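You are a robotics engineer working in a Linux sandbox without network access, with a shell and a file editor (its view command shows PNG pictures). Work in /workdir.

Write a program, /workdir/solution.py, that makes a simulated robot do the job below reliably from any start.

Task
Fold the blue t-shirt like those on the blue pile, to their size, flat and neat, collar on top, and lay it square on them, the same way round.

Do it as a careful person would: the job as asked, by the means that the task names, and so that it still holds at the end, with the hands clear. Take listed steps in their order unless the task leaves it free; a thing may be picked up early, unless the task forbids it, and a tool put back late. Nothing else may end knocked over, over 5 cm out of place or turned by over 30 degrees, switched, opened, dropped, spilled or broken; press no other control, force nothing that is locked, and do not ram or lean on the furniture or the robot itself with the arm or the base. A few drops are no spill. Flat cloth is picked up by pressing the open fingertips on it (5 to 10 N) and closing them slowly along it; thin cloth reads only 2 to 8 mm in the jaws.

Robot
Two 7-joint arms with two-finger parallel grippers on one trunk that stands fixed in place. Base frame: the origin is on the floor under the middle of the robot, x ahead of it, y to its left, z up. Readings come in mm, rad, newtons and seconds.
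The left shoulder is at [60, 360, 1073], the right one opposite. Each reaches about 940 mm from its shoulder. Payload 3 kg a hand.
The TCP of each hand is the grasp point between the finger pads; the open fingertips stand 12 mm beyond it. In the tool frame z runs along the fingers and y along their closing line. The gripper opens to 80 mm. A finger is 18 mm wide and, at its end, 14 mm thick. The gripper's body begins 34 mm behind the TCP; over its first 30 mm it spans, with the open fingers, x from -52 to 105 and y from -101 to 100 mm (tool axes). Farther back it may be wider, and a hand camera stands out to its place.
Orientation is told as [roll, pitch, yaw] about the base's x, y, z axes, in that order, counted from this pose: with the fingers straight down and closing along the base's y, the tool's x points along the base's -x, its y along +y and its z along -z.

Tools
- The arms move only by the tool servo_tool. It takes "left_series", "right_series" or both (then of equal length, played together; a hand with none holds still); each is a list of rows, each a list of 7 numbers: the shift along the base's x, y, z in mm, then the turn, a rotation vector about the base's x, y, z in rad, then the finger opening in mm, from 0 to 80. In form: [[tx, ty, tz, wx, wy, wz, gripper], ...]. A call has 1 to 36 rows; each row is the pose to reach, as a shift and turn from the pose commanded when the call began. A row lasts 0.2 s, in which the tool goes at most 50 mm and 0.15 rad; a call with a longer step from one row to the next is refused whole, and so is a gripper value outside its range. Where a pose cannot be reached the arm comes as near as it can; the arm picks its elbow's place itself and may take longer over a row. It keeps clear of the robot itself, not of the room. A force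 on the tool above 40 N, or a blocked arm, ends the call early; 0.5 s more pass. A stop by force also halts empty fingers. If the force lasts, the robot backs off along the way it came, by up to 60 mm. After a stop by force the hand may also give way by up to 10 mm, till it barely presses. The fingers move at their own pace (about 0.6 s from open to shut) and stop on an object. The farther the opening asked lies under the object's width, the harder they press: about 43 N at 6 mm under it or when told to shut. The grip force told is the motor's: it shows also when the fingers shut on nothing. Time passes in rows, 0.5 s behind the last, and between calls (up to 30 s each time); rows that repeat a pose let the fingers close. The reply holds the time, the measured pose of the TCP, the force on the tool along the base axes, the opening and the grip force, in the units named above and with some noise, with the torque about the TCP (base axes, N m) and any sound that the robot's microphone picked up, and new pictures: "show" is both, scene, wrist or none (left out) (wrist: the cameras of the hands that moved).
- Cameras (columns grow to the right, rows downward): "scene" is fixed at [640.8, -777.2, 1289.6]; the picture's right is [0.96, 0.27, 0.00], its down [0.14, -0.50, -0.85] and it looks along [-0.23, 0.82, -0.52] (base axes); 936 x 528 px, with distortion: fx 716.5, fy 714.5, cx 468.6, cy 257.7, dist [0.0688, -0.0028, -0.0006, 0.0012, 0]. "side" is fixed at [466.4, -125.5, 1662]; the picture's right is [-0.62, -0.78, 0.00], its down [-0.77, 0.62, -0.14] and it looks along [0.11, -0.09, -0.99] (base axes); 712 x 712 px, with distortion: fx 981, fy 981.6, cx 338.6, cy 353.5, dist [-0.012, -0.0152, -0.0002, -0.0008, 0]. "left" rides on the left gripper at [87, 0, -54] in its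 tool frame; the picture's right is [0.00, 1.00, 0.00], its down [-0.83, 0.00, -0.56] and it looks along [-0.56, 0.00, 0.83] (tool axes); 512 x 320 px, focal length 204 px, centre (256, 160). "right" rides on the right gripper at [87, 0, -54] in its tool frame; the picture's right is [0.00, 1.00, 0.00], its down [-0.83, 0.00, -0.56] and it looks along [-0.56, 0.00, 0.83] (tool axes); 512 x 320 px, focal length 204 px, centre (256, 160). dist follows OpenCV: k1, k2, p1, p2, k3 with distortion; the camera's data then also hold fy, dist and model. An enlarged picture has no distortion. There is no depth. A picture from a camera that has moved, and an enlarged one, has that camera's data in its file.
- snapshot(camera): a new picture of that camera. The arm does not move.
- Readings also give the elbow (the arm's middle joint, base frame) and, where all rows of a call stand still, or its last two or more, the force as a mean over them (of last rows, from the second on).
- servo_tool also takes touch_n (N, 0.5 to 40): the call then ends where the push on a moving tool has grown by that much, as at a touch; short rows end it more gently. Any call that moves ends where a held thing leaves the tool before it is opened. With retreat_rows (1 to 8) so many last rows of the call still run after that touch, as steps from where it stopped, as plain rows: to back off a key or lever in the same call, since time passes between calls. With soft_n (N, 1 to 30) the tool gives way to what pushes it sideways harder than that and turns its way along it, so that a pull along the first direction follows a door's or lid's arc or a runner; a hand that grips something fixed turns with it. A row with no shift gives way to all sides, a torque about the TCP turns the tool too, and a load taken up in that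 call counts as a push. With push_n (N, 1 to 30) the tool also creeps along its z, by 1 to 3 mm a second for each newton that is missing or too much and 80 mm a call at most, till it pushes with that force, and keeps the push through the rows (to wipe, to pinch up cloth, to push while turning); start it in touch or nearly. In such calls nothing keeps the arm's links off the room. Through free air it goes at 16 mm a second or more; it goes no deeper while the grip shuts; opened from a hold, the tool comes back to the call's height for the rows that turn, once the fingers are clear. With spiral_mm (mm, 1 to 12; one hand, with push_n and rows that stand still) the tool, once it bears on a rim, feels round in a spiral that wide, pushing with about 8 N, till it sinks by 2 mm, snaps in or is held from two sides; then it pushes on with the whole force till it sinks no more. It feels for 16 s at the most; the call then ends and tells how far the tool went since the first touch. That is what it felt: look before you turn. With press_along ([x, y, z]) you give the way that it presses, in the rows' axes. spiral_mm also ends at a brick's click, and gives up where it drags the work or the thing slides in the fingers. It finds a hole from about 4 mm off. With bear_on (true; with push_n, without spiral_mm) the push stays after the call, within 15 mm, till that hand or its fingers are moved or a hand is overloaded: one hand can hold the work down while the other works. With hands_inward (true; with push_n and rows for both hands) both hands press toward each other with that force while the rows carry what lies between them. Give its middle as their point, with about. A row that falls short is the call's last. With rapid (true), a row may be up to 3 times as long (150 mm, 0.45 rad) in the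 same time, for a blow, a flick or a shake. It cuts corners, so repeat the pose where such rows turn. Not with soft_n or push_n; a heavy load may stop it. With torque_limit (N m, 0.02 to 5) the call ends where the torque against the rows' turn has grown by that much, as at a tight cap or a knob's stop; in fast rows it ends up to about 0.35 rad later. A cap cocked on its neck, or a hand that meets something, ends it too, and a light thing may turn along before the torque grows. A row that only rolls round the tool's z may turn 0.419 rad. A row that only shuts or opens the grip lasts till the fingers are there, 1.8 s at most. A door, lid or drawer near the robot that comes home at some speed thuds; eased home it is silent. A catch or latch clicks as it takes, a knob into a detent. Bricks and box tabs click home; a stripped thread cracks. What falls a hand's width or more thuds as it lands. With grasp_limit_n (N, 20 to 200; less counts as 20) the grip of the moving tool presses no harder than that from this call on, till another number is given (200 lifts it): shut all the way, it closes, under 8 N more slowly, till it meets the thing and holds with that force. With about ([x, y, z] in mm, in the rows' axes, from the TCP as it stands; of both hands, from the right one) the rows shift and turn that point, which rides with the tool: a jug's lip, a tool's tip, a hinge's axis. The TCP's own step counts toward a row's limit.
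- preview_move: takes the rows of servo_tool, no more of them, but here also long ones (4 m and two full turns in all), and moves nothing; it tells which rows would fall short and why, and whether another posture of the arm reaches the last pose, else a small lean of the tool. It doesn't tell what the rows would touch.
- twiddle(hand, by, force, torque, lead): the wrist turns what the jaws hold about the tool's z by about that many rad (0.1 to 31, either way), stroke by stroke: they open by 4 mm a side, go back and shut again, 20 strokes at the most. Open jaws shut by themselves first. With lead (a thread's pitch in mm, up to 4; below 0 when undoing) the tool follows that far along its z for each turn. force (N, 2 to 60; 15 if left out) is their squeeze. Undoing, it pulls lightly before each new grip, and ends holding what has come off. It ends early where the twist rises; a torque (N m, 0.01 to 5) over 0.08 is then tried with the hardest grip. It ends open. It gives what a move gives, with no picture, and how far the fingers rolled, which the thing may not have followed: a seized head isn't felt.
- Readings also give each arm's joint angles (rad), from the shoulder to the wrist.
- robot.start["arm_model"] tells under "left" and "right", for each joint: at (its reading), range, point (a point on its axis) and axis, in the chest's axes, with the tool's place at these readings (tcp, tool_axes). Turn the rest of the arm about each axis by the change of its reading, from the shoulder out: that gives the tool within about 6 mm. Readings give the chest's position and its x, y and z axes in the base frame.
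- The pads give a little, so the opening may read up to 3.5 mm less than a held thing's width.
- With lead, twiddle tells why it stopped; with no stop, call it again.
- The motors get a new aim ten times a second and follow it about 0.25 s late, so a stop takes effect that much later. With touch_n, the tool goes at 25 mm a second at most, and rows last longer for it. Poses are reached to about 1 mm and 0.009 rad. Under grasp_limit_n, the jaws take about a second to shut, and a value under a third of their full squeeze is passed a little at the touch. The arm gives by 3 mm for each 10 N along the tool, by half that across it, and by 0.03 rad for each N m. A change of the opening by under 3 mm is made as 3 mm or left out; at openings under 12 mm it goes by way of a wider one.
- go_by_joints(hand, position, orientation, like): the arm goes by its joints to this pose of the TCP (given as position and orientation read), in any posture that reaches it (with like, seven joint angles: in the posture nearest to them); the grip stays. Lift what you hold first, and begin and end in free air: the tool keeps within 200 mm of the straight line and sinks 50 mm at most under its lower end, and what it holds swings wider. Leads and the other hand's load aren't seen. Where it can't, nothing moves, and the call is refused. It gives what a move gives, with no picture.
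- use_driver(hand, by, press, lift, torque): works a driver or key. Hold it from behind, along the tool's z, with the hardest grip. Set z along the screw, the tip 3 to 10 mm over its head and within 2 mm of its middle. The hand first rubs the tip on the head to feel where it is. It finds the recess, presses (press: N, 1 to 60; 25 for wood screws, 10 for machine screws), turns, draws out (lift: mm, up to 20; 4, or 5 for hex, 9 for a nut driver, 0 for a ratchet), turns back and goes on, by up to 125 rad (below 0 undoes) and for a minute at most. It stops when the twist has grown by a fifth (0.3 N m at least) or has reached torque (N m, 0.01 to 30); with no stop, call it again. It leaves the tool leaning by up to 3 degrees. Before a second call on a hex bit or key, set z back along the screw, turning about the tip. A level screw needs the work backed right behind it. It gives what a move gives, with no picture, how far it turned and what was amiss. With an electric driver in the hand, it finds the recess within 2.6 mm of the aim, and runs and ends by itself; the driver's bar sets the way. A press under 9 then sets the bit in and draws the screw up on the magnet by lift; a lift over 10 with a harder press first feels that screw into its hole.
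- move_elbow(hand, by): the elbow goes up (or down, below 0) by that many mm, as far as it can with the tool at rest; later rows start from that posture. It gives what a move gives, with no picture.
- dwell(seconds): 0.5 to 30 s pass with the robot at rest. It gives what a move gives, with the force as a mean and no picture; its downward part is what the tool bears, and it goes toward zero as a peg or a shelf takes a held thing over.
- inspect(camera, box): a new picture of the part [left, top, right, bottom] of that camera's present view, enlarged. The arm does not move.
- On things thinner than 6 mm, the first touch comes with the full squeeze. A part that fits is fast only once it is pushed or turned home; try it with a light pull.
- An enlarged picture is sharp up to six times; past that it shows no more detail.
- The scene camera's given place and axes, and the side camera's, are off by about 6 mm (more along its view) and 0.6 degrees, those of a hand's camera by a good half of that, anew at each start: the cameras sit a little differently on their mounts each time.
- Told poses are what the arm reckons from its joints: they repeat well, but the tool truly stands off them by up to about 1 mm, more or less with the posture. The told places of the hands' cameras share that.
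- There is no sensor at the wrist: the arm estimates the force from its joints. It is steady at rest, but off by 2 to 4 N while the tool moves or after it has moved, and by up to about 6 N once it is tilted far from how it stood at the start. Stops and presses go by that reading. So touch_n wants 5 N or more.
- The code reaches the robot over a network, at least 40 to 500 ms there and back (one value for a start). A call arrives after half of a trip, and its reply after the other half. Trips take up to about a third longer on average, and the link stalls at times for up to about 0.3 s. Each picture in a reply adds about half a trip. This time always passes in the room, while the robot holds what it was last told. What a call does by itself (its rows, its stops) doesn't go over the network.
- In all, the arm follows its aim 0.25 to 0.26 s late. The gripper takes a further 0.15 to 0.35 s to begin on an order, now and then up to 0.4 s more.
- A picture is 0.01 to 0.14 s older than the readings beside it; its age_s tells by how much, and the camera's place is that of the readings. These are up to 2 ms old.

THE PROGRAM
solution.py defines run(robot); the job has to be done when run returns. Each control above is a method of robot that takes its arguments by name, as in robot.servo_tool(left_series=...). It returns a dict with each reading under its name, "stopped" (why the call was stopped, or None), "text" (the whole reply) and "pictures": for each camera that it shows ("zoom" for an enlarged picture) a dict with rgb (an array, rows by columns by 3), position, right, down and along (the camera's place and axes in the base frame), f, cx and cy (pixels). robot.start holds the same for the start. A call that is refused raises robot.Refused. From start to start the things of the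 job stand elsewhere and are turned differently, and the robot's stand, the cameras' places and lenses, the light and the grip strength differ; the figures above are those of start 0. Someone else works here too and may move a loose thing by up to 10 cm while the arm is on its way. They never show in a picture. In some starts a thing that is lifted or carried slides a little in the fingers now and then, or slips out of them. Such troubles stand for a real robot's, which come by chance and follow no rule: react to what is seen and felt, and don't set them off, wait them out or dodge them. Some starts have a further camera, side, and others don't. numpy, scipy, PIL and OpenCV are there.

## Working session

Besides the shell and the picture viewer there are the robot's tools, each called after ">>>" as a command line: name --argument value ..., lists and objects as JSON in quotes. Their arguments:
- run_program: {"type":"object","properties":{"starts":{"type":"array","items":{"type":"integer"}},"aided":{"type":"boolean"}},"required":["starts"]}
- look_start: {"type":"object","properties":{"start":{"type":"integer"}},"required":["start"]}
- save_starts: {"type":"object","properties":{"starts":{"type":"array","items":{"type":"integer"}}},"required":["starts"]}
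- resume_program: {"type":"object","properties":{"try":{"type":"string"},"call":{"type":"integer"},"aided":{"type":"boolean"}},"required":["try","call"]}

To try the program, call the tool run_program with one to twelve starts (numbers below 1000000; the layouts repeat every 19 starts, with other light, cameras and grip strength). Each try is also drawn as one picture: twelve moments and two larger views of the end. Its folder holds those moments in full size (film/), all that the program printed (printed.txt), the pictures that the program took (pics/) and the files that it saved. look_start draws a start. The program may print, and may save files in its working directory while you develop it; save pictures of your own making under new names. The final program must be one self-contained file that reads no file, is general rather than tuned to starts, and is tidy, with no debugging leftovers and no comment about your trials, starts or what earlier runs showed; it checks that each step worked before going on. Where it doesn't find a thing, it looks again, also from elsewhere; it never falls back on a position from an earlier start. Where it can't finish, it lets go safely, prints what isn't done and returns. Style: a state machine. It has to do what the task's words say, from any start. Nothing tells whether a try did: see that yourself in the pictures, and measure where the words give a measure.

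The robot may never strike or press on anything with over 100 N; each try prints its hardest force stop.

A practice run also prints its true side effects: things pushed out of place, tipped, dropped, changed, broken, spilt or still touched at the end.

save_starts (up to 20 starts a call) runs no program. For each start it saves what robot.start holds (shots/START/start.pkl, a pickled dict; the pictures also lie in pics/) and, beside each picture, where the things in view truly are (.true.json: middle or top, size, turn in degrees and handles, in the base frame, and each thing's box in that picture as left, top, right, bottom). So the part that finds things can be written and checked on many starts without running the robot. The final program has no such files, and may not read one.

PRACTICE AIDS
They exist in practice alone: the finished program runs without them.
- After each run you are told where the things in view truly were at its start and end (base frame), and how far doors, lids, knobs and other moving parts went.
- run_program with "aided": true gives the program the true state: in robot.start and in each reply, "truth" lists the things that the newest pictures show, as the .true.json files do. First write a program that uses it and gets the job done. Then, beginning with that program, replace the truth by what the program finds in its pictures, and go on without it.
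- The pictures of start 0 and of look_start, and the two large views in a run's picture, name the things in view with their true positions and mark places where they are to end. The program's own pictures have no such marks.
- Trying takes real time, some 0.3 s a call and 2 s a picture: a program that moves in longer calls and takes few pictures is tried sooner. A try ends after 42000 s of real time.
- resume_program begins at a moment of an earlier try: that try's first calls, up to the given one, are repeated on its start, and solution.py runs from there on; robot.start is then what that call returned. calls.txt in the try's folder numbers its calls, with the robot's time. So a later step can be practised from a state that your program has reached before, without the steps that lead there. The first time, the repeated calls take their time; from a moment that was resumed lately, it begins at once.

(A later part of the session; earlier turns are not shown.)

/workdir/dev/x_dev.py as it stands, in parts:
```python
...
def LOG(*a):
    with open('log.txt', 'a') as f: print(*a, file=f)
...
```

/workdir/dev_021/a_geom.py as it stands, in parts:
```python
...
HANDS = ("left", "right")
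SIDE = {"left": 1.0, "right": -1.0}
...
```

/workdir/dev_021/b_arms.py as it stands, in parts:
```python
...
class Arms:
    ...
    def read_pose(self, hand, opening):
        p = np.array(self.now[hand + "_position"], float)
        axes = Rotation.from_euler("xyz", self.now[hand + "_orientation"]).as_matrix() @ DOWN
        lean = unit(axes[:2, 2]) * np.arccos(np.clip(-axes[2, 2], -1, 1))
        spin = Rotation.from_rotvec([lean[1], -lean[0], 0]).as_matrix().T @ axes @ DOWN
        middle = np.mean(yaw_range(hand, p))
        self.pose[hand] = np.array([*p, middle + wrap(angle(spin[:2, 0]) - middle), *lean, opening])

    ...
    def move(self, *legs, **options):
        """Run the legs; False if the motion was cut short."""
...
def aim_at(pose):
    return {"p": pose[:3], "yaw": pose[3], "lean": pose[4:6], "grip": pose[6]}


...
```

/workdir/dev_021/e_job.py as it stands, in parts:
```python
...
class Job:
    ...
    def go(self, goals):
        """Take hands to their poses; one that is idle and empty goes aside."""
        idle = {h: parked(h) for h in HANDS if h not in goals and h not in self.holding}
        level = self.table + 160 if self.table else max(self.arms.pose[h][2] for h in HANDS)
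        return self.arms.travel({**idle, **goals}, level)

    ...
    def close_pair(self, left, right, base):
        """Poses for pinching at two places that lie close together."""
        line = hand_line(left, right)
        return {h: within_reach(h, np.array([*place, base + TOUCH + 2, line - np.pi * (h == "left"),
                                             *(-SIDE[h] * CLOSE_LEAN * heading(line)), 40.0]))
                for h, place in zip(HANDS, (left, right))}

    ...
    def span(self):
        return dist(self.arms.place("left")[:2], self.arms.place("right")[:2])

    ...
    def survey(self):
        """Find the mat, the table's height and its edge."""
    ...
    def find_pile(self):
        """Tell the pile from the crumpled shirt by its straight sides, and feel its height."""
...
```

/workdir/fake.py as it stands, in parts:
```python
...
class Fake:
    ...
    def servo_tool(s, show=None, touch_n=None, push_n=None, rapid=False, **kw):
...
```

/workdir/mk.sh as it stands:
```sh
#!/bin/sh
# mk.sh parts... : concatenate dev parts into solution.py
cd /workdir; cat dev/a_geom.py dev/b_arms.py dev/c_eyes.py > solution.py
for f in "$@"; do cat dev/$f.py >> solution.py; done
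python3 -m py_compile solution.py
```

```bash
cd /workdir; cat runs/022_start72/log.txt | cut -c1-900
```

```text
[0/0 #0] test
   pile ([475, 302], '-89.6', [179, 217], '0.92') top 779 table 739 edge 232
   !! #18 stopped in row 20 (left hand): the force on the tool passed its limit at 52 N (the readings are from after the stop); the commanded pose is now the measured one
       {'left_position': [474.6, 301.3, 790.4], 'left_orientation': [0.004, -0.002, -1.698], 'left_contact_force': [-0.6, 0.4, 4.3], 'left_torque': [-0.03, 0.03, 0.2], 'left_grip_width': 19.9, 'left_joint angles': [0.15, 0.281, -0.007, 2.644, 0.016, 0.215, -1.571], 'left_elbow': [225.0, 336.0, 1353.9], 'right_position': [439.6, -599.9, 1169.8], 'right_orientation': [0.0, 0.0, 1.882], 'right_contact_force': [0.3, -1.3, 1.2], 'right_torque': [0.08, 0.19, 0.14], 'right_grip_width': 79.9, 'right_joint angles': [0.059, -0.415, -0.531, 2.182, -0.211, 1.326, -2.264], 'right_elbow': [-0.1, -405.0, 1391.1]} {'show': 'none', 'touch_n': 6}
   pile ([477, 301], '-89.4', [179, 216], '0.93') top 777 table 739 edge 232
   pile #18 left [474.6, 301.3, 790.4] F [-0.6, 0.4, 4.3] T [-0.03, 0.03, 0.2] q [0.15, 0.281, -0.007, 2.644, 0.016, 0.215, -1.571] el [225, 336, 1354] stopped in row 20 (left hand): the force on the tool passed its limit at 52 N (the reading
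pose [ 2.800e+02  1.810e+02  7.544e+02 -1.200e+00 -1.400e-01  3.700e-01
  4.000e+01] stretch 290.26520523262195
   above #20 left [280.4, 181.0, 818.1] F [1.0, -0.1, -0.5] T [-0.04, 0.14, 0.05] q [0.307, 0.023, 0.428, 2.834, -0.298, 0.67, -0.197] el [128, 303, 1387] None
   !! #21 stopped in row 7 (left hand): the force on the tool passed its limit at 40 N (the readings are from after the stop); the commanded pose is now the measured one
       {'left_position': [280.3, 181.0, 754.8], 'left_orientation': [-0.002, 0.4, -1.203], 'left_contact_force': [-2.0, 1.2, 3.9], 'left_torque': [-0.2, -0.13, 0.04], 'left_grip_width': 39.9, 'left_joint angles': [0.346, 0.293, 0.307, 2.766, -0.607, 0.525, 0.045], 'left_elbow': [209.0, 280.0, 1353.1], 'right_position': [439.6, -599.9, 1169.8], 'right_orientation': [0.0, 0.0, 1.882], 'right_contact_force': [-0.2, 0.0, 0.3], 'right_torque': [-0.14, 0.15, -0.06], 'right_grip_width': 79.9, 'right_joint angles': [0.059, -0.415, -0.531, 2.182, -0.211, 1.326, -2.264], 'right_elbow': [-0.1, -405.0, 1391.1]} {'show': 'none', 'touch_n': 5}
   touch #21 left [280.3, 181.0, 754.8] F [-2.0, 1.2, 3.9] T [-0.2, -0.13, 0.04] q [0.346, 0.293, 0.307, 2.766, -0.607, 0.525, 0.045] el [209, 280, 1353] stopped in row 7 (left hand): the force on the tool passed its limit at 40 N (the readings
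   push #23 left [281.7, 181.7, 754.7] F [2.0, 2.2, 8.5] T [-0.1, -0.3, -0.09] q [0.344, 0.293, 0.302, 2.766, -0.613, 0.522, 0.047] el [209, 281, 1353] None
pose [ 2.800e+02  1.810e+02  7.544e+02 -1.200e+00 -2.200e-01  5.600e-01
  4.000e+01] stretch 330.8589490757354
   above #26 left [278.7, 180.7, 818.3] F [0.4, -0.7, -0.9] T [0.21, 0.2, 0.15] q [0.3, 0.136, 0.476, 2.698, -0.363, 0.925, -0.101] el [159, 290, 1376] None
   touch #27 left [278.7, 181.3, 754.9] F [0.3, -2.2, 2.1] T [0.19, 0.1, 0.09] q [0.339, 0.375, 0.382, 2.641, -0.559, 0.803, 0.059] el [226, 269, 1339] stopped in row 7 (left hand): the force on the tool changed by as much as was asked; the c
   push #29 left [279.5, 181.8, 755.0] F [5.4, 0.7, 7.8] T [-0.04, -0.03, -0.03] q [0.34, 0.375, 0.379, 2.639, -0.564, 0.806, 0.063] el [226, 269, 1339] None
pose [ 2.800e+02  1.700e+02  7.544e+02 -1.200e+00 -1.600e-01  1.400e-01
  4.000e+01] stretch 266.3776795816125
   above #32 left [278.8, 170.5, 818.2] F [0.3, -0.2, -0.4] T [0.04, 0.05, 0.14] q [0.319, -0.005, 0.396, 2.875, 0.009, 0.56, -0.492] el [121, 306, 1389] None
   touch #33 left [278.7, 169.9, 758.5] F [1.1, -0.9, 2.3] T [0.09, 0.05, 0.0] q [0.36, 0.258, 0.279, 2.827, -0.255, 0.363, -0.305] el [199, 283, 1358] stopped in row 7 (left hand): the force on the tool changed by as much as was asked; the c
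   push #35 left [278.2, 170.5, 755.7] F [-0.5, -2.2, 7.5] T [0.03, 0.12, 0.08] q [0.361, 0.269, 0.274, 2.826, -0.26, 0.353, -0.304] el [202, 282, 1356] None
pose [ 3.120e+02  1.700e+02  7.544e+02 -8.000e-01 -1.400e-01  1.400e-01
  4.000e+01] stretch 287.38750366056854
   above #38 left [311.0, 170.0, 817.4] F [-0.6, -0.6, 0.7] T [0.05, 0.0, 0.17] q [0.175, 0.03, 0.466, 2.85, -0.093, 0.473, -0.075] el [135, 309, 1387] None
   touch #39 left [311.4, 171.0, 754.1] F [-0.3, 0.2, 2.0] T [0.0, 0.02, 0.18] q [0.274, 0.302, 0.267, 2.787, -0.456, 0.293, 0.188] el [218, 293, 1351] stopped in row 7 (left hand): the force on the tool changed by as much as was asked; the c
   push #41 left [311.4, 170.6, 754.0] F [-0.5, 1.1, 5.6] T [0.04, 0.06, 0.11] q [0.286, 0.302, 0.257, 2.787, -0.468, 0.286, 0.202] el [217, 292, 1351] None
pose [ 4.080e+02 -1.160e+02  7.544e+02  1.500e+00  2.000e-02  3.000e-01
  4.000e+01] stretch 330.55919639382597
   above #44 right [407.6, -115.5, 818.6] F [0.1, 0.4, 0.6] T [-0.03, 0.08, 0.14] q [0.677, 0.204, 0.014, 2.625, 1.141, 0.237, -1.915] el [172, -268, 1366] None
   !! #45 stopped in row 7 (right hand): the force on the tool passed its limit at 40 N (the readings are from after the stop); the commanded pose is now the measured one
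       {'left_position': [440.1, 598.7, 1168.9], 'left_orientation': [-0.009, 0.002, -1.887], 'left_contact_force': [1.0, -1.3, 0.0], 'left_torque': [0.03, 0.3, 0.1], 'left_grip_width': 79.9, 'left_joint angles': [0.066, -0.412, -0.531, 2.182, -0.218, 1.332, -2.26], 'left_elbow': [1.0, 406.1, 1391.0], 'right_position': [407.7, -115.8, 754.6], 'right_orientation': [0.001, -0.302, 1.497], 'right_contact_force': [-0.2, -0.6, 2.6], 'right_torque': [-0.02, 0.23, 0.02], 'right_grip_width': 39.9, 'right_joint angles': [0.595, 0.433, 0.113, 2.489, 1.506, 0.169, -2.29], 'right_elbow': [225.9, -236.1, 1325.1]} {'show': 'none', 'touch_n': 5}
   touch #45 right [407.7, -115.8, 754.6] F [-0.2, -0.6, 2.6] T [-0.02, 0.23, 0.02] q [0.595, 0.433, 0.113, 2.489, 1.506, 0.169, -2.29] el [226, -236, 1325] stopped in row 7 (right hand): the force on the tool passed its limit at 40 N (the reading
   push #47 right [407.5, -114.9, 754.5] F [-0.2, -0.9, 7.4] T [0.07, 0.32, 0.04] q [0.599, 0.435, 0.115, 2.487, 1.503, 0.164, -2.285] el [226, -235, 1325] None
pose [ 400.  -150.   754.4    1.5    0.     0.    40. ] stretch 331.00542437630526
   above #50 right [400.6, -149.9, 817.4] F [1.2, 0.4, 1.1] T [0.0, 0.26, -0.03] q [0.588, 0.155, -0.03, 2.716, 0.049, 0.267, -0.984] el [170, -290, 1372] None
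   touch #51 right [401.2, -149.8, 752.5] F [0.6, 0.5, 1.0] T [-0.08, 0.26, 0.17] q [0.559, 0.387, 0.005, 2.665, 0.066, 0.086, -1.0] el [226, -256, 1334] stopped in row 7 (right hand): the force on the tool changed by as much as was asked; the 
   push #53 right [400.1, -149.5, 752.2] F [-1.3, -2.3, 6.9] T [0.03, 0.17, 0.11] q [0.574, 0.387, -0.009, 2.665, 0.061, 0.087, -0.993] el [225, -254, 1334] None
feel 780.9
   feel #57 left [477.2, 301.0, 793.9] F [0.1, 0.4, 0.2] T [0.09, 0.14, 0.1] q [0.267, 0.274, -0.105, 2.632, 0.105, 0.244, -1.639] el [221, 325, 1355] stopped in row 16 (left hand): the force on the tool changed by as much as was asked; the 
feel 780.7
   feel #60 left [477.3, 301.4, 793.7] F [0.8, -0.9, 1.3] T [0.05, 0.21, 0.05] q [0.244, 0.272, -0.082, 2.634, 0.113, 0.243, -1.642] el [221, 327, 1355] stopped in row 17 (left hand): the force on the tool changed by as much as was asked; the 
feel 778.9
   feel #63 left [476.3, 299.9, 791.9] F [-1.8, 1.6, 0.0] T [-0.17, -0.18, 0.12] q [0.234, 0.278, -0.073, 2.637, 0.07, 0.225, -1.602] el [223, 327, 1354] stopped in row 18 (left hand): the force on the tool changed by as much as was asked; the 
   truth [[428, -12, 743], [471, 33, 742], [520, -22, 741], [390, 121, 741], [501, 74, 742]] {'centre': [469.0, 26.0, 762.0], 'corners': [[370.0, -26.0, 755.0], [503.0, -63.0, 756.0], [560.0, 90.0, 750.0], [379.0, 118.0, 745.0]], 'top_z': 805.0, 'lies_open': 0.22}
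```

```bash
cd /workdir
python3 tops.py 310 6 $(ls runs/021_start57/top_*spread* runs/021_start73/top_*spread* runs/021_start65/top_*spread* runs/021_start72/top_*spread* runs/021_start74/top_*spread* runs/021_start61/top_*spread* | head -30); for s in 57 73 65; do grep -E 'look|pinch' runs/021_start$s/log.txt | grep -A1 -E 'area ([6-9][0-9]|1[0-9][0-9])' | cut -c1-190; echo; done
```

```text
   look 9 area 87 gear None ([[494, -455, 751], [489, -399, 742], [454, -80, 747], [769, -358, 744], [628, -141, 742]], 0.59, 792.0)
   pinch {'l': ([583, -130, 755], 2.6, [-0.9, 0.0, -0.0], 0.4), 'r': ([746, -357, 755], 3.7, [2.2, -0.0, 0.0], -0.3)}
   look 10 area 103 gear [533, -229] ([[722, -354, 748], [740, -194, 742], [509, -48, 741], [511, -419, 751], [478, -163, 754]], 0.68, 775.0)
   pinch {'l': ([530, -41, 756], 7.0, [-1.0, 0.0, -0.0], 0.4), 'r': ([746, -374, 755], 3.3, [2.1, -0.0, 0.0], -0.4)}
   look 11 area 82 gear None ([[455, -430, 745], [623, -324, 751], [486, -30, 750], [731, -301, 746], [591, -84, 742]], 0.55, 772.0)
   pinch {'r': ([471, -462, 754], 4.4, [1.1, 0.0, 0.0], -0.3)}

   look 6 area 78 gear None ([[568, -412, 742], [402, -568, 743], [587, -320, 742], [490, -85, 751], [430, -128, 751]], 0.55, 777.0)
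   pinch {'l': ([372, -102, 754], 4.0, [-0.9, 0.0, -0.0], 0.3), 'r': ([586, -383, 755], 3.0, [2.2, -0.0, 0.0], -0.2)}
   look 7 area 100 gear None ([[408, -559, 744], [622, -501, 742], [613, -168, 744], [451, -223, 747], [355, -164, 742]], 0.68, 783.0)
   pinch {'l': ([606, -180, 754], 3.4, [-2.0, -0.0, -0.0], 0.2), 'r': ([417, -545, 755], 4.2, [1.1, 0.0, 0.0], -0.1)}
   look 8 area 85 gear None ([[407, -587, 753], [512, -433, 748], [371, -134, 763], [637, -470, 744], [559, -236, 745]], 0.57, 771.0)
   pinch {'r': ([375, -139, 756], 3.4, [-0.9, 0.0, -0.0], 2.5)}
--
   look 11 area 69 gear None ([[410, -507, 771], [566, -506, 742], [539, -166, 741], [410, -285, 741], [375, -171, 752]], 0.47, 793.0)
   pinch {'l': ([373, -162, 755], 4.4, [-1.0, 0.0, -0.0], 0.4), 'r': ([557, -481, 755], 2.9, [2.1, -0.0, 0.0], -0.1)}
   look 12 area 96 gear None ([[632, -462, 742], [430, -562, 747], [495, -239, 746], [574, -125, 750], [335, -146, 751]], 0.66, 773.0)
   pinch {'l': ([362, -137, 758], 2.7, [-0.9, 0.0, -0.0], 0.5), 'r': ([628, -444, 755], 3.6, [2.3, -0.0, 0.0], -0.2)}
   look 13 area 72 gear None ([[404, -595, 753], [610, -436, 742], [403, -239, 741], [564, -312, 749], [384, -153, 756]], 0.5, 777.0)
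   pinch {'r': ([412, -574, 754], 3.6, [1.4, -0.0, -0.2], -0.4)}

   look 6 area 62 gear None ([[570, -138, 745], [399, -323, 760], [424, -301, 757], [363, 80, 752], [428, -47, 750]], 0.42, 778.0)
   pinch {'l': ([352, 98, 754], 7.8, [-0.8, 0.0, -0.0], 0.2), 'r': ([555, -130, 755], 4.1, [2.3, -0.0, 0.0], -0.3)}
   look 7 area 100 gear [443, 5] ([[389, -271, 762], [626, -274, 746], [693, 27, 741], [389, 41, 769], [444, -10, 742]], 0.64, 801.0)
   pinch {'l': ([681, 23, 754], 4.1, [-2.4, -0.0, -0.0], 0.2), 'r': ([378, -267, 754], 7.0, [0.8, 0.0, 0.0], -0.2)}
   look 8 area 102 gear None ([[370, -347, 757], [533, -150, 751], [339, 121, 751], [659, -202, 750], [569, 32, 742]], 0.68, 768.0)
   pinch {'r': ([649, -205, 755], 4.1, [2.5, -0.0, 0.0], -0.5)}
--
   look 13 area 101 gear None ([[655, 53, 742], [666, -266, 742], [397, -331, 741], [355, 118, 753], [434, -109, 742]], 0.66, 774.0)
   pinch {'l': ([647, 30, 754], 2.9, [-1.5, 0.0, -0.0], -0.1), 'r': ([660, -256, 756], 2.9, [1.6, 0.0, -0.2], -0.5)}
   look 14 area 145 gear None ([[790, 18, 742], [791, -296, 742], [499, -352, 741], [487, 19, 746], [374, -137, 742]], 0.94, 767.0)
   pinch {'r': ([716, 2, 755], 4.3, [3.1, -0.0, 0.0], -0.3)}
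--
   look 15 area 108 gear None ([[776, -103, 752], [785, -223, 760], [506, -347, 747], [513, 5, 747], [383, -130, 742]], 0.71, 776.0)
```

View /workdir/v/a.jpg

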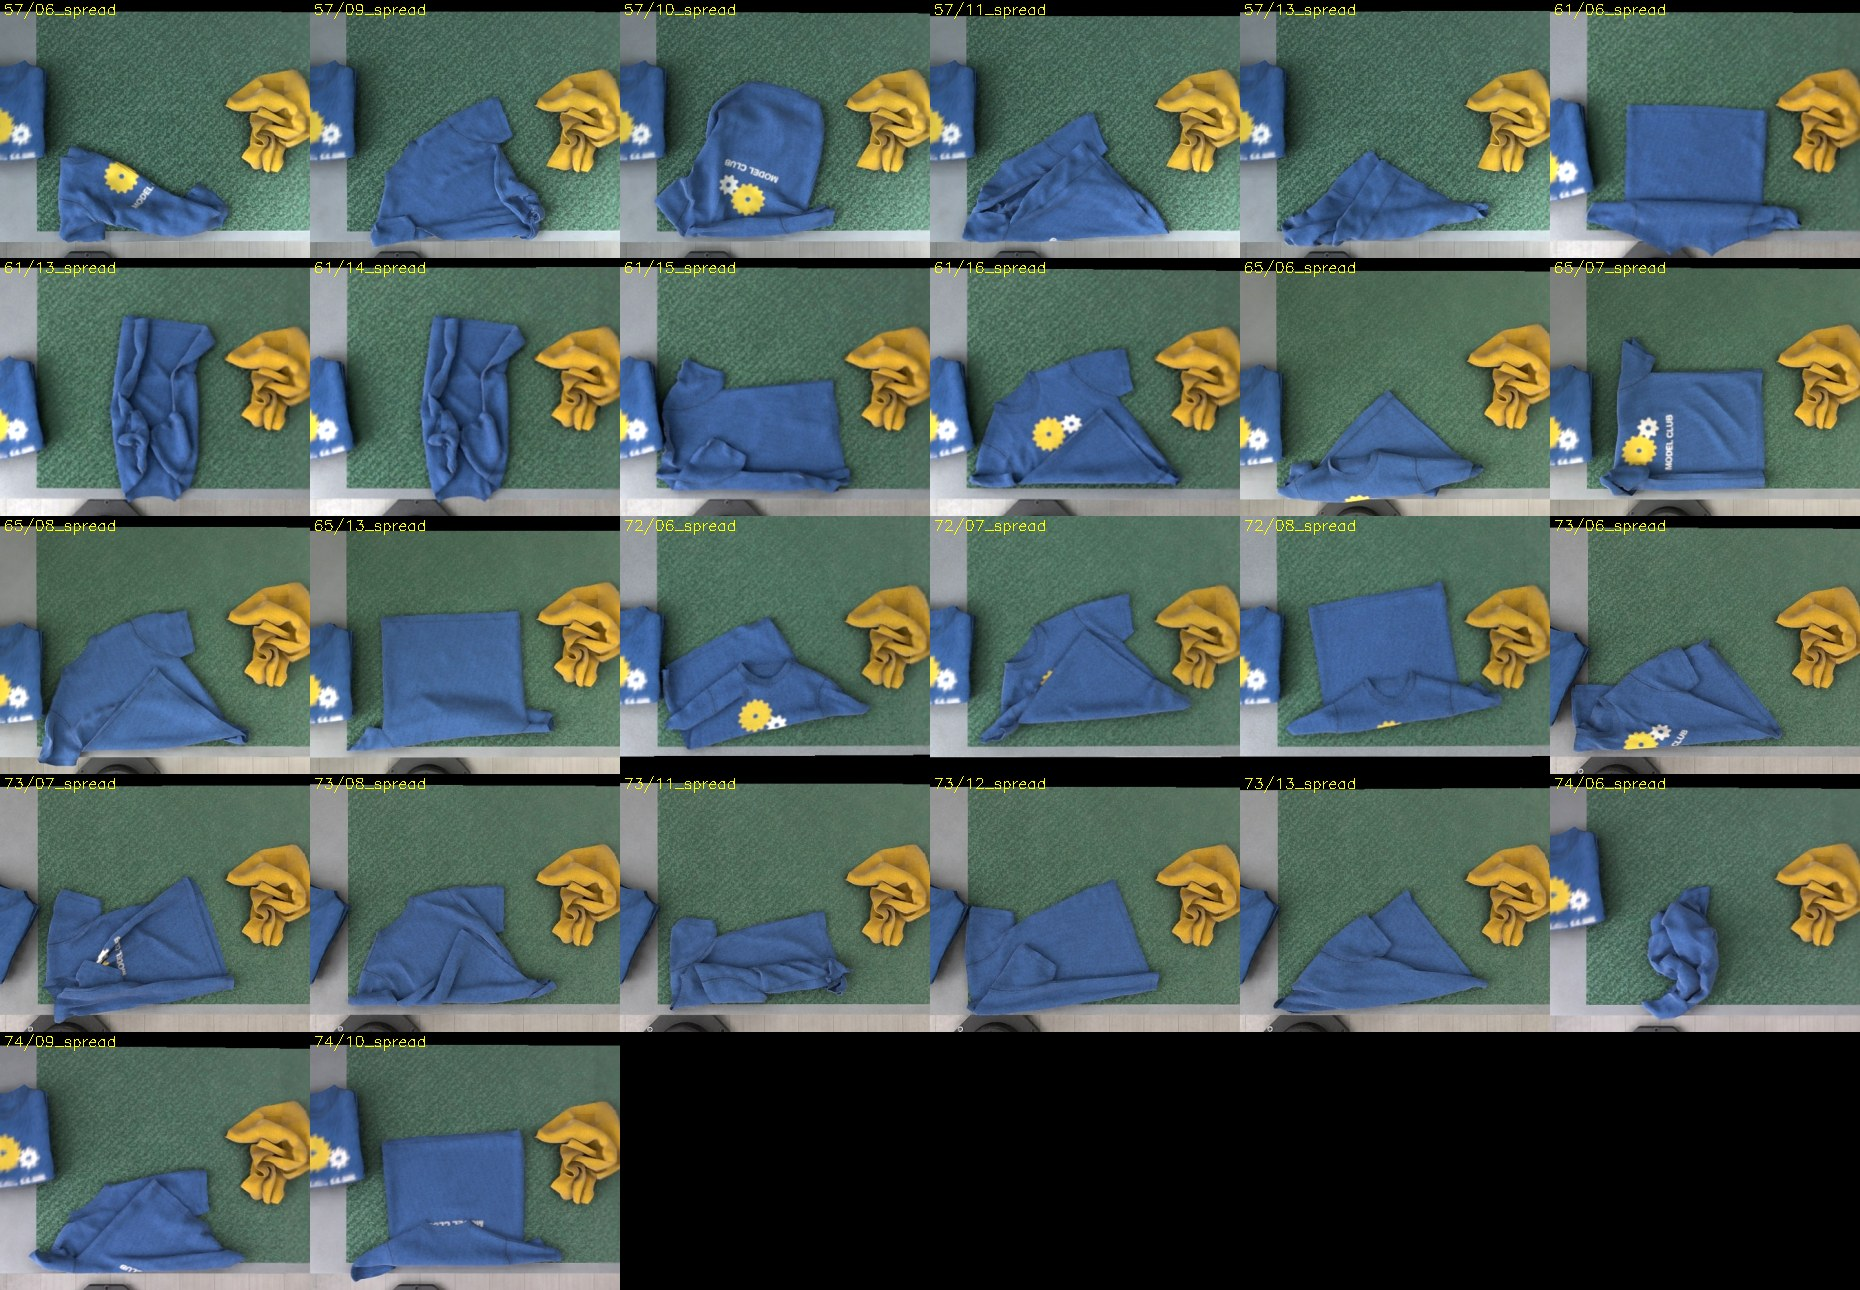

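```bash
cd /workdir; cat > dev/z_exp.py <<'E'
def FIRST(job):
    def test():
        global CLOSE_LEAN
        job.survey(); job.find_pile(); arms = job.arms
        for x, y in ((395, -25), (435, -25), (500, -25), (430, -190), (395, -345), (530, -160), (380, 150)):
            for CLOSE_LEAN in (0.15, 0.3, 0.42):
                poses = job.close_pair(np.array([x, y + 95.]), np.array([x, y - 95.]), job.table + 85)
                job.go({h: p + 40 * np.eye(7)[2] for h, p in poses.items()}); arms.move({h: aim_at(p) for h, p in poses.items()})
                out = []
                for dz in (0, -85):
                    ser = {h + '_series': [[0, 0, dz / 2, 0, 0, 0, 32], [0, 0, dz, 0, 0, 0, 32]] + [[0, -SIDE[h] * 2.5 * k, dz, 0, 0, 0, 32] for k in range(1, 20)] for h in HANDS}
                    t = job.robot.robot.preview_move(**ser)['text']
                    m = __import__('re').search(r'row (\d+)', t); out.append(190 - 5 * (int(m[1]) - 2) if m else t[:100])
                    if (x, y, CLOSE_LEAN, dz) == (395, -25, .3, 0): LOG(t)
                r = arms.now; q = [np.round(r[h + '_joint angles'], 1).tolist() for h in HANDS]
                ser = {h + '_series': [[0, -SIDE[h] * 2.5 * k, 0, 0, 0, 0, 32] for k in range(1, 15)] for h in HANDS}
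                arms.now = r = job.robot.robot.servo_tool(show='none', soft_n=20, **ser)
                for h in HANDS: arms.read_pose(h, 32)
                LOG(x, y, CLOSE_LEAN, 'preview fails at', out, 'soft span %.0f' % job.span(), str(r['stopped'])[:70], q)
                arms.move({h: aim_at(p + 40 * np.eye(7)[2]) for h, p in poses.items()})
    return test
E
./mk.sh d_shirt e_job f_fold x_dev y_hooks z_exp
```

```text
(no output)
```

>>> run_program --starts '[72]' --aided true

```text
start 72: the program ran to its end; ended at 211 s after 145 calls; force stops 1, the hardest at 54 N; side effects: none; picture: runs/023_start72/film.png
truly, at the start (base frame, mm): blue t-shirt middle [469.0, 26.0, 762.0], its own corners (two of the hem, then the upper outer ends) [[428.0, -12.0, 743.0], [471.0, 33.0, 742.0], [520.0, -22.0, 741.0], [390.0, 121.0, 741.0]], the middle of its top edge [501.0, 74.0, 742.0], 22% lying open; yellow cloth middle [505.0, -317.0, 761.0], its own corners [[440.0, -256.0, 741.0], [394.0, -318.0, 761.0], [612.0, -394.0, 743.0], [551.0, -206.0, 743.0]], 24% lying open; folded blue t-shirt middle [473.0, 300.0, 771.0], turned -90.0 degrees; wing strut middle [590.0, 525.0, 792.0], turned -90.0 degrees; folded blue t-shirt middle [483.0, 303.0, 750.0], turned -93.0 degrees; wing strut middle [590.0, 563.0, 792.0], turned -90.0 degrees; wing strut middle [590.0, 601.0, 792.0], turned -90.0 degrees; wooden propeller middle [544.0, 582.0, 768.0], turned -90.0 degrees; strut block middle [568.0, 582.0, 755.0], turned -90.0 degrees; wing strut middle [590.0, 639.0, 792.0], turned -90.0 degrees
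truly, at the end (base frame, mm): blue t-shirt middle [469.0, 26.0, 762.0], its own corners (two of the hem, then the upper outer ends) [[428.0, -12.0, 743.0], [471.0, 33.0, 742.0], [520.0, -22.0, 741.0], [390.0, 121.0, 741.0]], the middle of its top edge [501.0, 74.0, 742.0], 22% lying open; wing strut middle [590.0, 601.0, 792.0], turned -90.0 degrees; wooden propeller middle [544.0, 582.0, 768.0], turned -90.0 degrees; wing strut middle [590.0, 563.0, 792.0], turned -90.0 degrees; wing strut middle [590.0, 639.0, 792.0], turned -90.0 degrees; brass sleeve middle [478.0, 582.0, 762.0], turned -90.0 degrees; brass sleeve middle [478.0, 632.0, 762.0], turned -90.0 degrees; wing strut middle [590.0, 525.0, 792.0], turned -90.0 degrees; blue pilot middle [478.0, 522.0, 758.0], turned -90.0 degrees; wing thumb nut middle [408.0, 572.0, 746.0], turned -90.0 degrees; wing thumb nut middle [408.0, 632.0, 746.0], turned -90.0 degrees; red tail fin middle [328.0, 612.0, 768.0], turned -82.0 degrees; red pilot middle [338.0, 522.0, 758.0], turned -90.0 degrees; strut block middle [568.0, 582.0, 755.0], turned -90.0 degrees
```

```bash
cd /workdir; cat runs/023_start72/log.txt | cut -c1-330
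```

```text
[0/0 #0] test
   pile ([475, 301], '-89.4', [178, 215], '0.93') top 779 table 739 edge 231
   !! #18 stopped in row 20 (left hand): the force on the tool passed its limit at 54 N (the readings are from after the stop); the commanded pose is now the measured one
       {'left_position': [474.4, 301.4, 789.8], 'left_orientation': [0.002, 0.0, -1.698], 'left_contact_force': [-0.5, -0.9, 3.0], 'left_torque': [0.12, -0.01, 0.13], 'left_grip_width': 20.0, 'left_joint angles': [0.147, 0.279, -0.005, 2.644, 0.003, 0.216, -1.56], 'left_elbow': [225.1, 336.0, 1354.0], 'right_position': [439.1, -
   pile ([477, 301], '-89.5', [179, 216], '0.94') top 777 table 739 edge 231
395 -25 0.15 preview fails at ['every row is in reach', 'every row is in reach'] soft span 119 None [[0.4, 0.2, 0.3, 2.6, 0.3, 0.3, -1.1], [0.6, 0.1, 0.1, 2.7, 0.4, 0.2, -1.3]]
every row is in reach
395 -25 0.3 preview fails at ['every row is in reach', 'every row is in reach'] soft span 145 stopped in row 13 (left hand): the arm was blocked (forearm on the oth [[0.4, 0.2, 0.3, 2.6, 0.9, 0.2, -1.7], [0.6, 0.1, 0.1, 2.7, 1.0, 0.3, -1.9]]
395 -25 0.42 preview fails at ['every row is in reach', 'every row is in reach'] soft span 137 stopped in row 14 (left hand): the arm was blocked (forearm on the oth [[0.4, 0.2, 0.3, 2.6, 1.3, 0.3, -2.0], [0.7, 0.1, -0.0, 2.7, 1.3, 0.3, -2.2]]
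435 -25 0.15 preview fails at ['every row is in reach', 'every row is in reach'] soft span 119 None [[0.4, 0.2, 0.2, 2.5, 0.3, 0.3, -1.2], [0.6, 0.2, 0.0, 2.6, 0.4, 0.3, -1.4]]
435 -25 0.3 preview fails at ['every row is in reach', 'every row is in reach'] soft span 137 stopped in row 14 (left hand): the arm was blocked (forearm on the oth [[0.4, 0.2, 0.3, 2.5, 0.7, 0.3, -1.6], [0.6, 0.2, 0.0, 2.6, 0.9, 0.3, -1.8]]
435 -25 0.42 preview fails at ['every row is in reach', 'every row is in reach'] soft span 127 None [[0.3, 0.2, 0.3, 2.5, 1.1, 0.3, -1.9], [0.5, 0.2, 0.0, 2.6, 1.2, 0.4, -2.1]]
500 -25 0.15 preview fails at ['every row is in reach', 'every row is in reach'] soft span 132 stopped in row 14 (right hand): the arm was blocked (forearm on the ot [[0.4, 0.3, 0.1, 2.4, 0.2, 0.4, -1.2], [0.5, 0.3, -0.0, 2.4, 0.4, 0.4, -1.4]]
500 -25 0.3 preview fails at ['every row is in reach', 'every row is in reach'] soft span 126 None [[0.3, 0.3, 0.3, 2.4, 0.5, 0.3, -1.5], [0.4, 0.3, 0.1, 2.4, 0.7, 0.4, -1.7]]
500 -25 0.42 preview fails at ['every row is in reach', 'every row is in reach'] soft span 115 None [[0.2, 0.3, 0.4, 2.4, 0.8, 0.3, -1.8], [0.4, 0.3, 0.1, 2.4, 1.0, 0.4, -2.0]]
430 -190 0.15 preview fails at ['every row is in reach', 'every row is in reach'] soft span 120 None [[0.7, 0.4, 0.2, 2.2, 0.1, 0.4, -0.8], [0.3, 0.0, -0.1, 2.8, 0.5, 0.3, -1.8]]
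430 -190 0.3 preview fails at ['every row is in reach', 'every row is in reach'] soft span 121 None [[0.6, 0.4, 0.3, 2.2, 0.3, 0.3, -1.0], [0.4, 0.0, -0.2, 2.8, 0.8, 0.4, -2.2]]
430 -190 0.42 preview fails at ['every row is in reach', 'every row is in reach'] soft span 120 None [[0.4, 0.5, 0.5, 2.3, 0.5, 0.1, -1.2], [0.4, 0.1, -0.2, 2.7, 1.0, 0.5, -2.4]]
395 -345 0.15 preview fails at ['every row is in reach', 'every row is in reach'] soft span 136 stopped in row 14 (left hand): the arm was blocked (hand on the other  [[0.9, 0.7, 0.2, 1.7, -0.0, 0.6, -0.5], [0.1, -0.0, -0.3, 2.9, 0.4, 0.4, -2.2]]
395 -345 0.3 preview fails at ['every row is in reach', 'every row is in reach'] soft span 120 None [[0.8, 0.7, 0.2, 1.8, 0.0, 0.4, -0.6], [0.2, -0.0, -0.4, 2.8, 0.6, 0.5, -2.4]]
395 -345 0.42 preview fails at ['every row is in reach', 'every row is in reach'] soft span 121 None [[0.7, 0.7, 0.3, 1.9, 0.1, 0.2, -0.7], [0.2, 0.0, -0.5, 2.8, 0.7, 0.6, -2.6]]
530 -160 0.15 preview fails at ['every row is in reach', 'every row is in reach'] soft span 119 None [[0.5, 0.6, 0.2, 2.0, -0.0, 0.5, -0.9], [0.4, 0.2, -0.1, 2.5, 0.4, 0.4, -1.7]]
530 -160 0.3 preview fails at ['every row is in reach', 'every row is in reach'] soft span 120 None [[0.4, 0.6, 0.3, 2.0, 0.1, 0.4, -1.0], [0.3, 0.3, -0.1, 2.4, 0.7, 0.5, -2.0]]
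530 -160 0.42 preview fails at ['every row is in reach', 'every row is in reach'] soft span 121 None [[0.2, 0.6, 0.5, 2.1, 0.3, 0.3, -1.2], [0.2, 0.3, -0.1, 2.4, 0.9, 0.6, -2.2]]
380 150 0.15 preview fails at ['every row is in reach', 'every row is in reach'] soft span 120 None [[-0.1, -0.0, 0.5, 2.8, 0.4, 0.4, -1.6], [0.8, 0.3, 0.1, 2.4, 0.2, 0.3, -0.8]]
380 150 0.3 preview fails at ['every row is in reach', 'every row is in reach'] soft span 120 None [[-0.0, -0.0, 0.3, 2.8, 0.7, 0.5, -1.9], [0.6, 0.3, 0.3, 2.4, 0.5, 0.2, -1.2]]
380 150 0.42 preview fails at ['every row is in reach', 'every row is in reach'] soft span 120 None [[0.0, -0.0, 0.3, 2.8, 0.9, 0.5, -2.1], [0.5, 0.4, 0.5, 2.4, 0.9, 0.1, -1.6]]
   truth [[428, -12, 743], [471, 33, 742], [520, -22, 741], [390, 121, 741], [501, 74, 742]] {'centre': [469.0, 26.0, 762.0], 'corners': [[370.0, -26.0, 755.0], [503.0, -63.0, 756.0], [560.0, 90.0, 750.0], [379.0, 118.0, 745.0]], 'top_z': 805.0, 'lies_open': 0.22}
```

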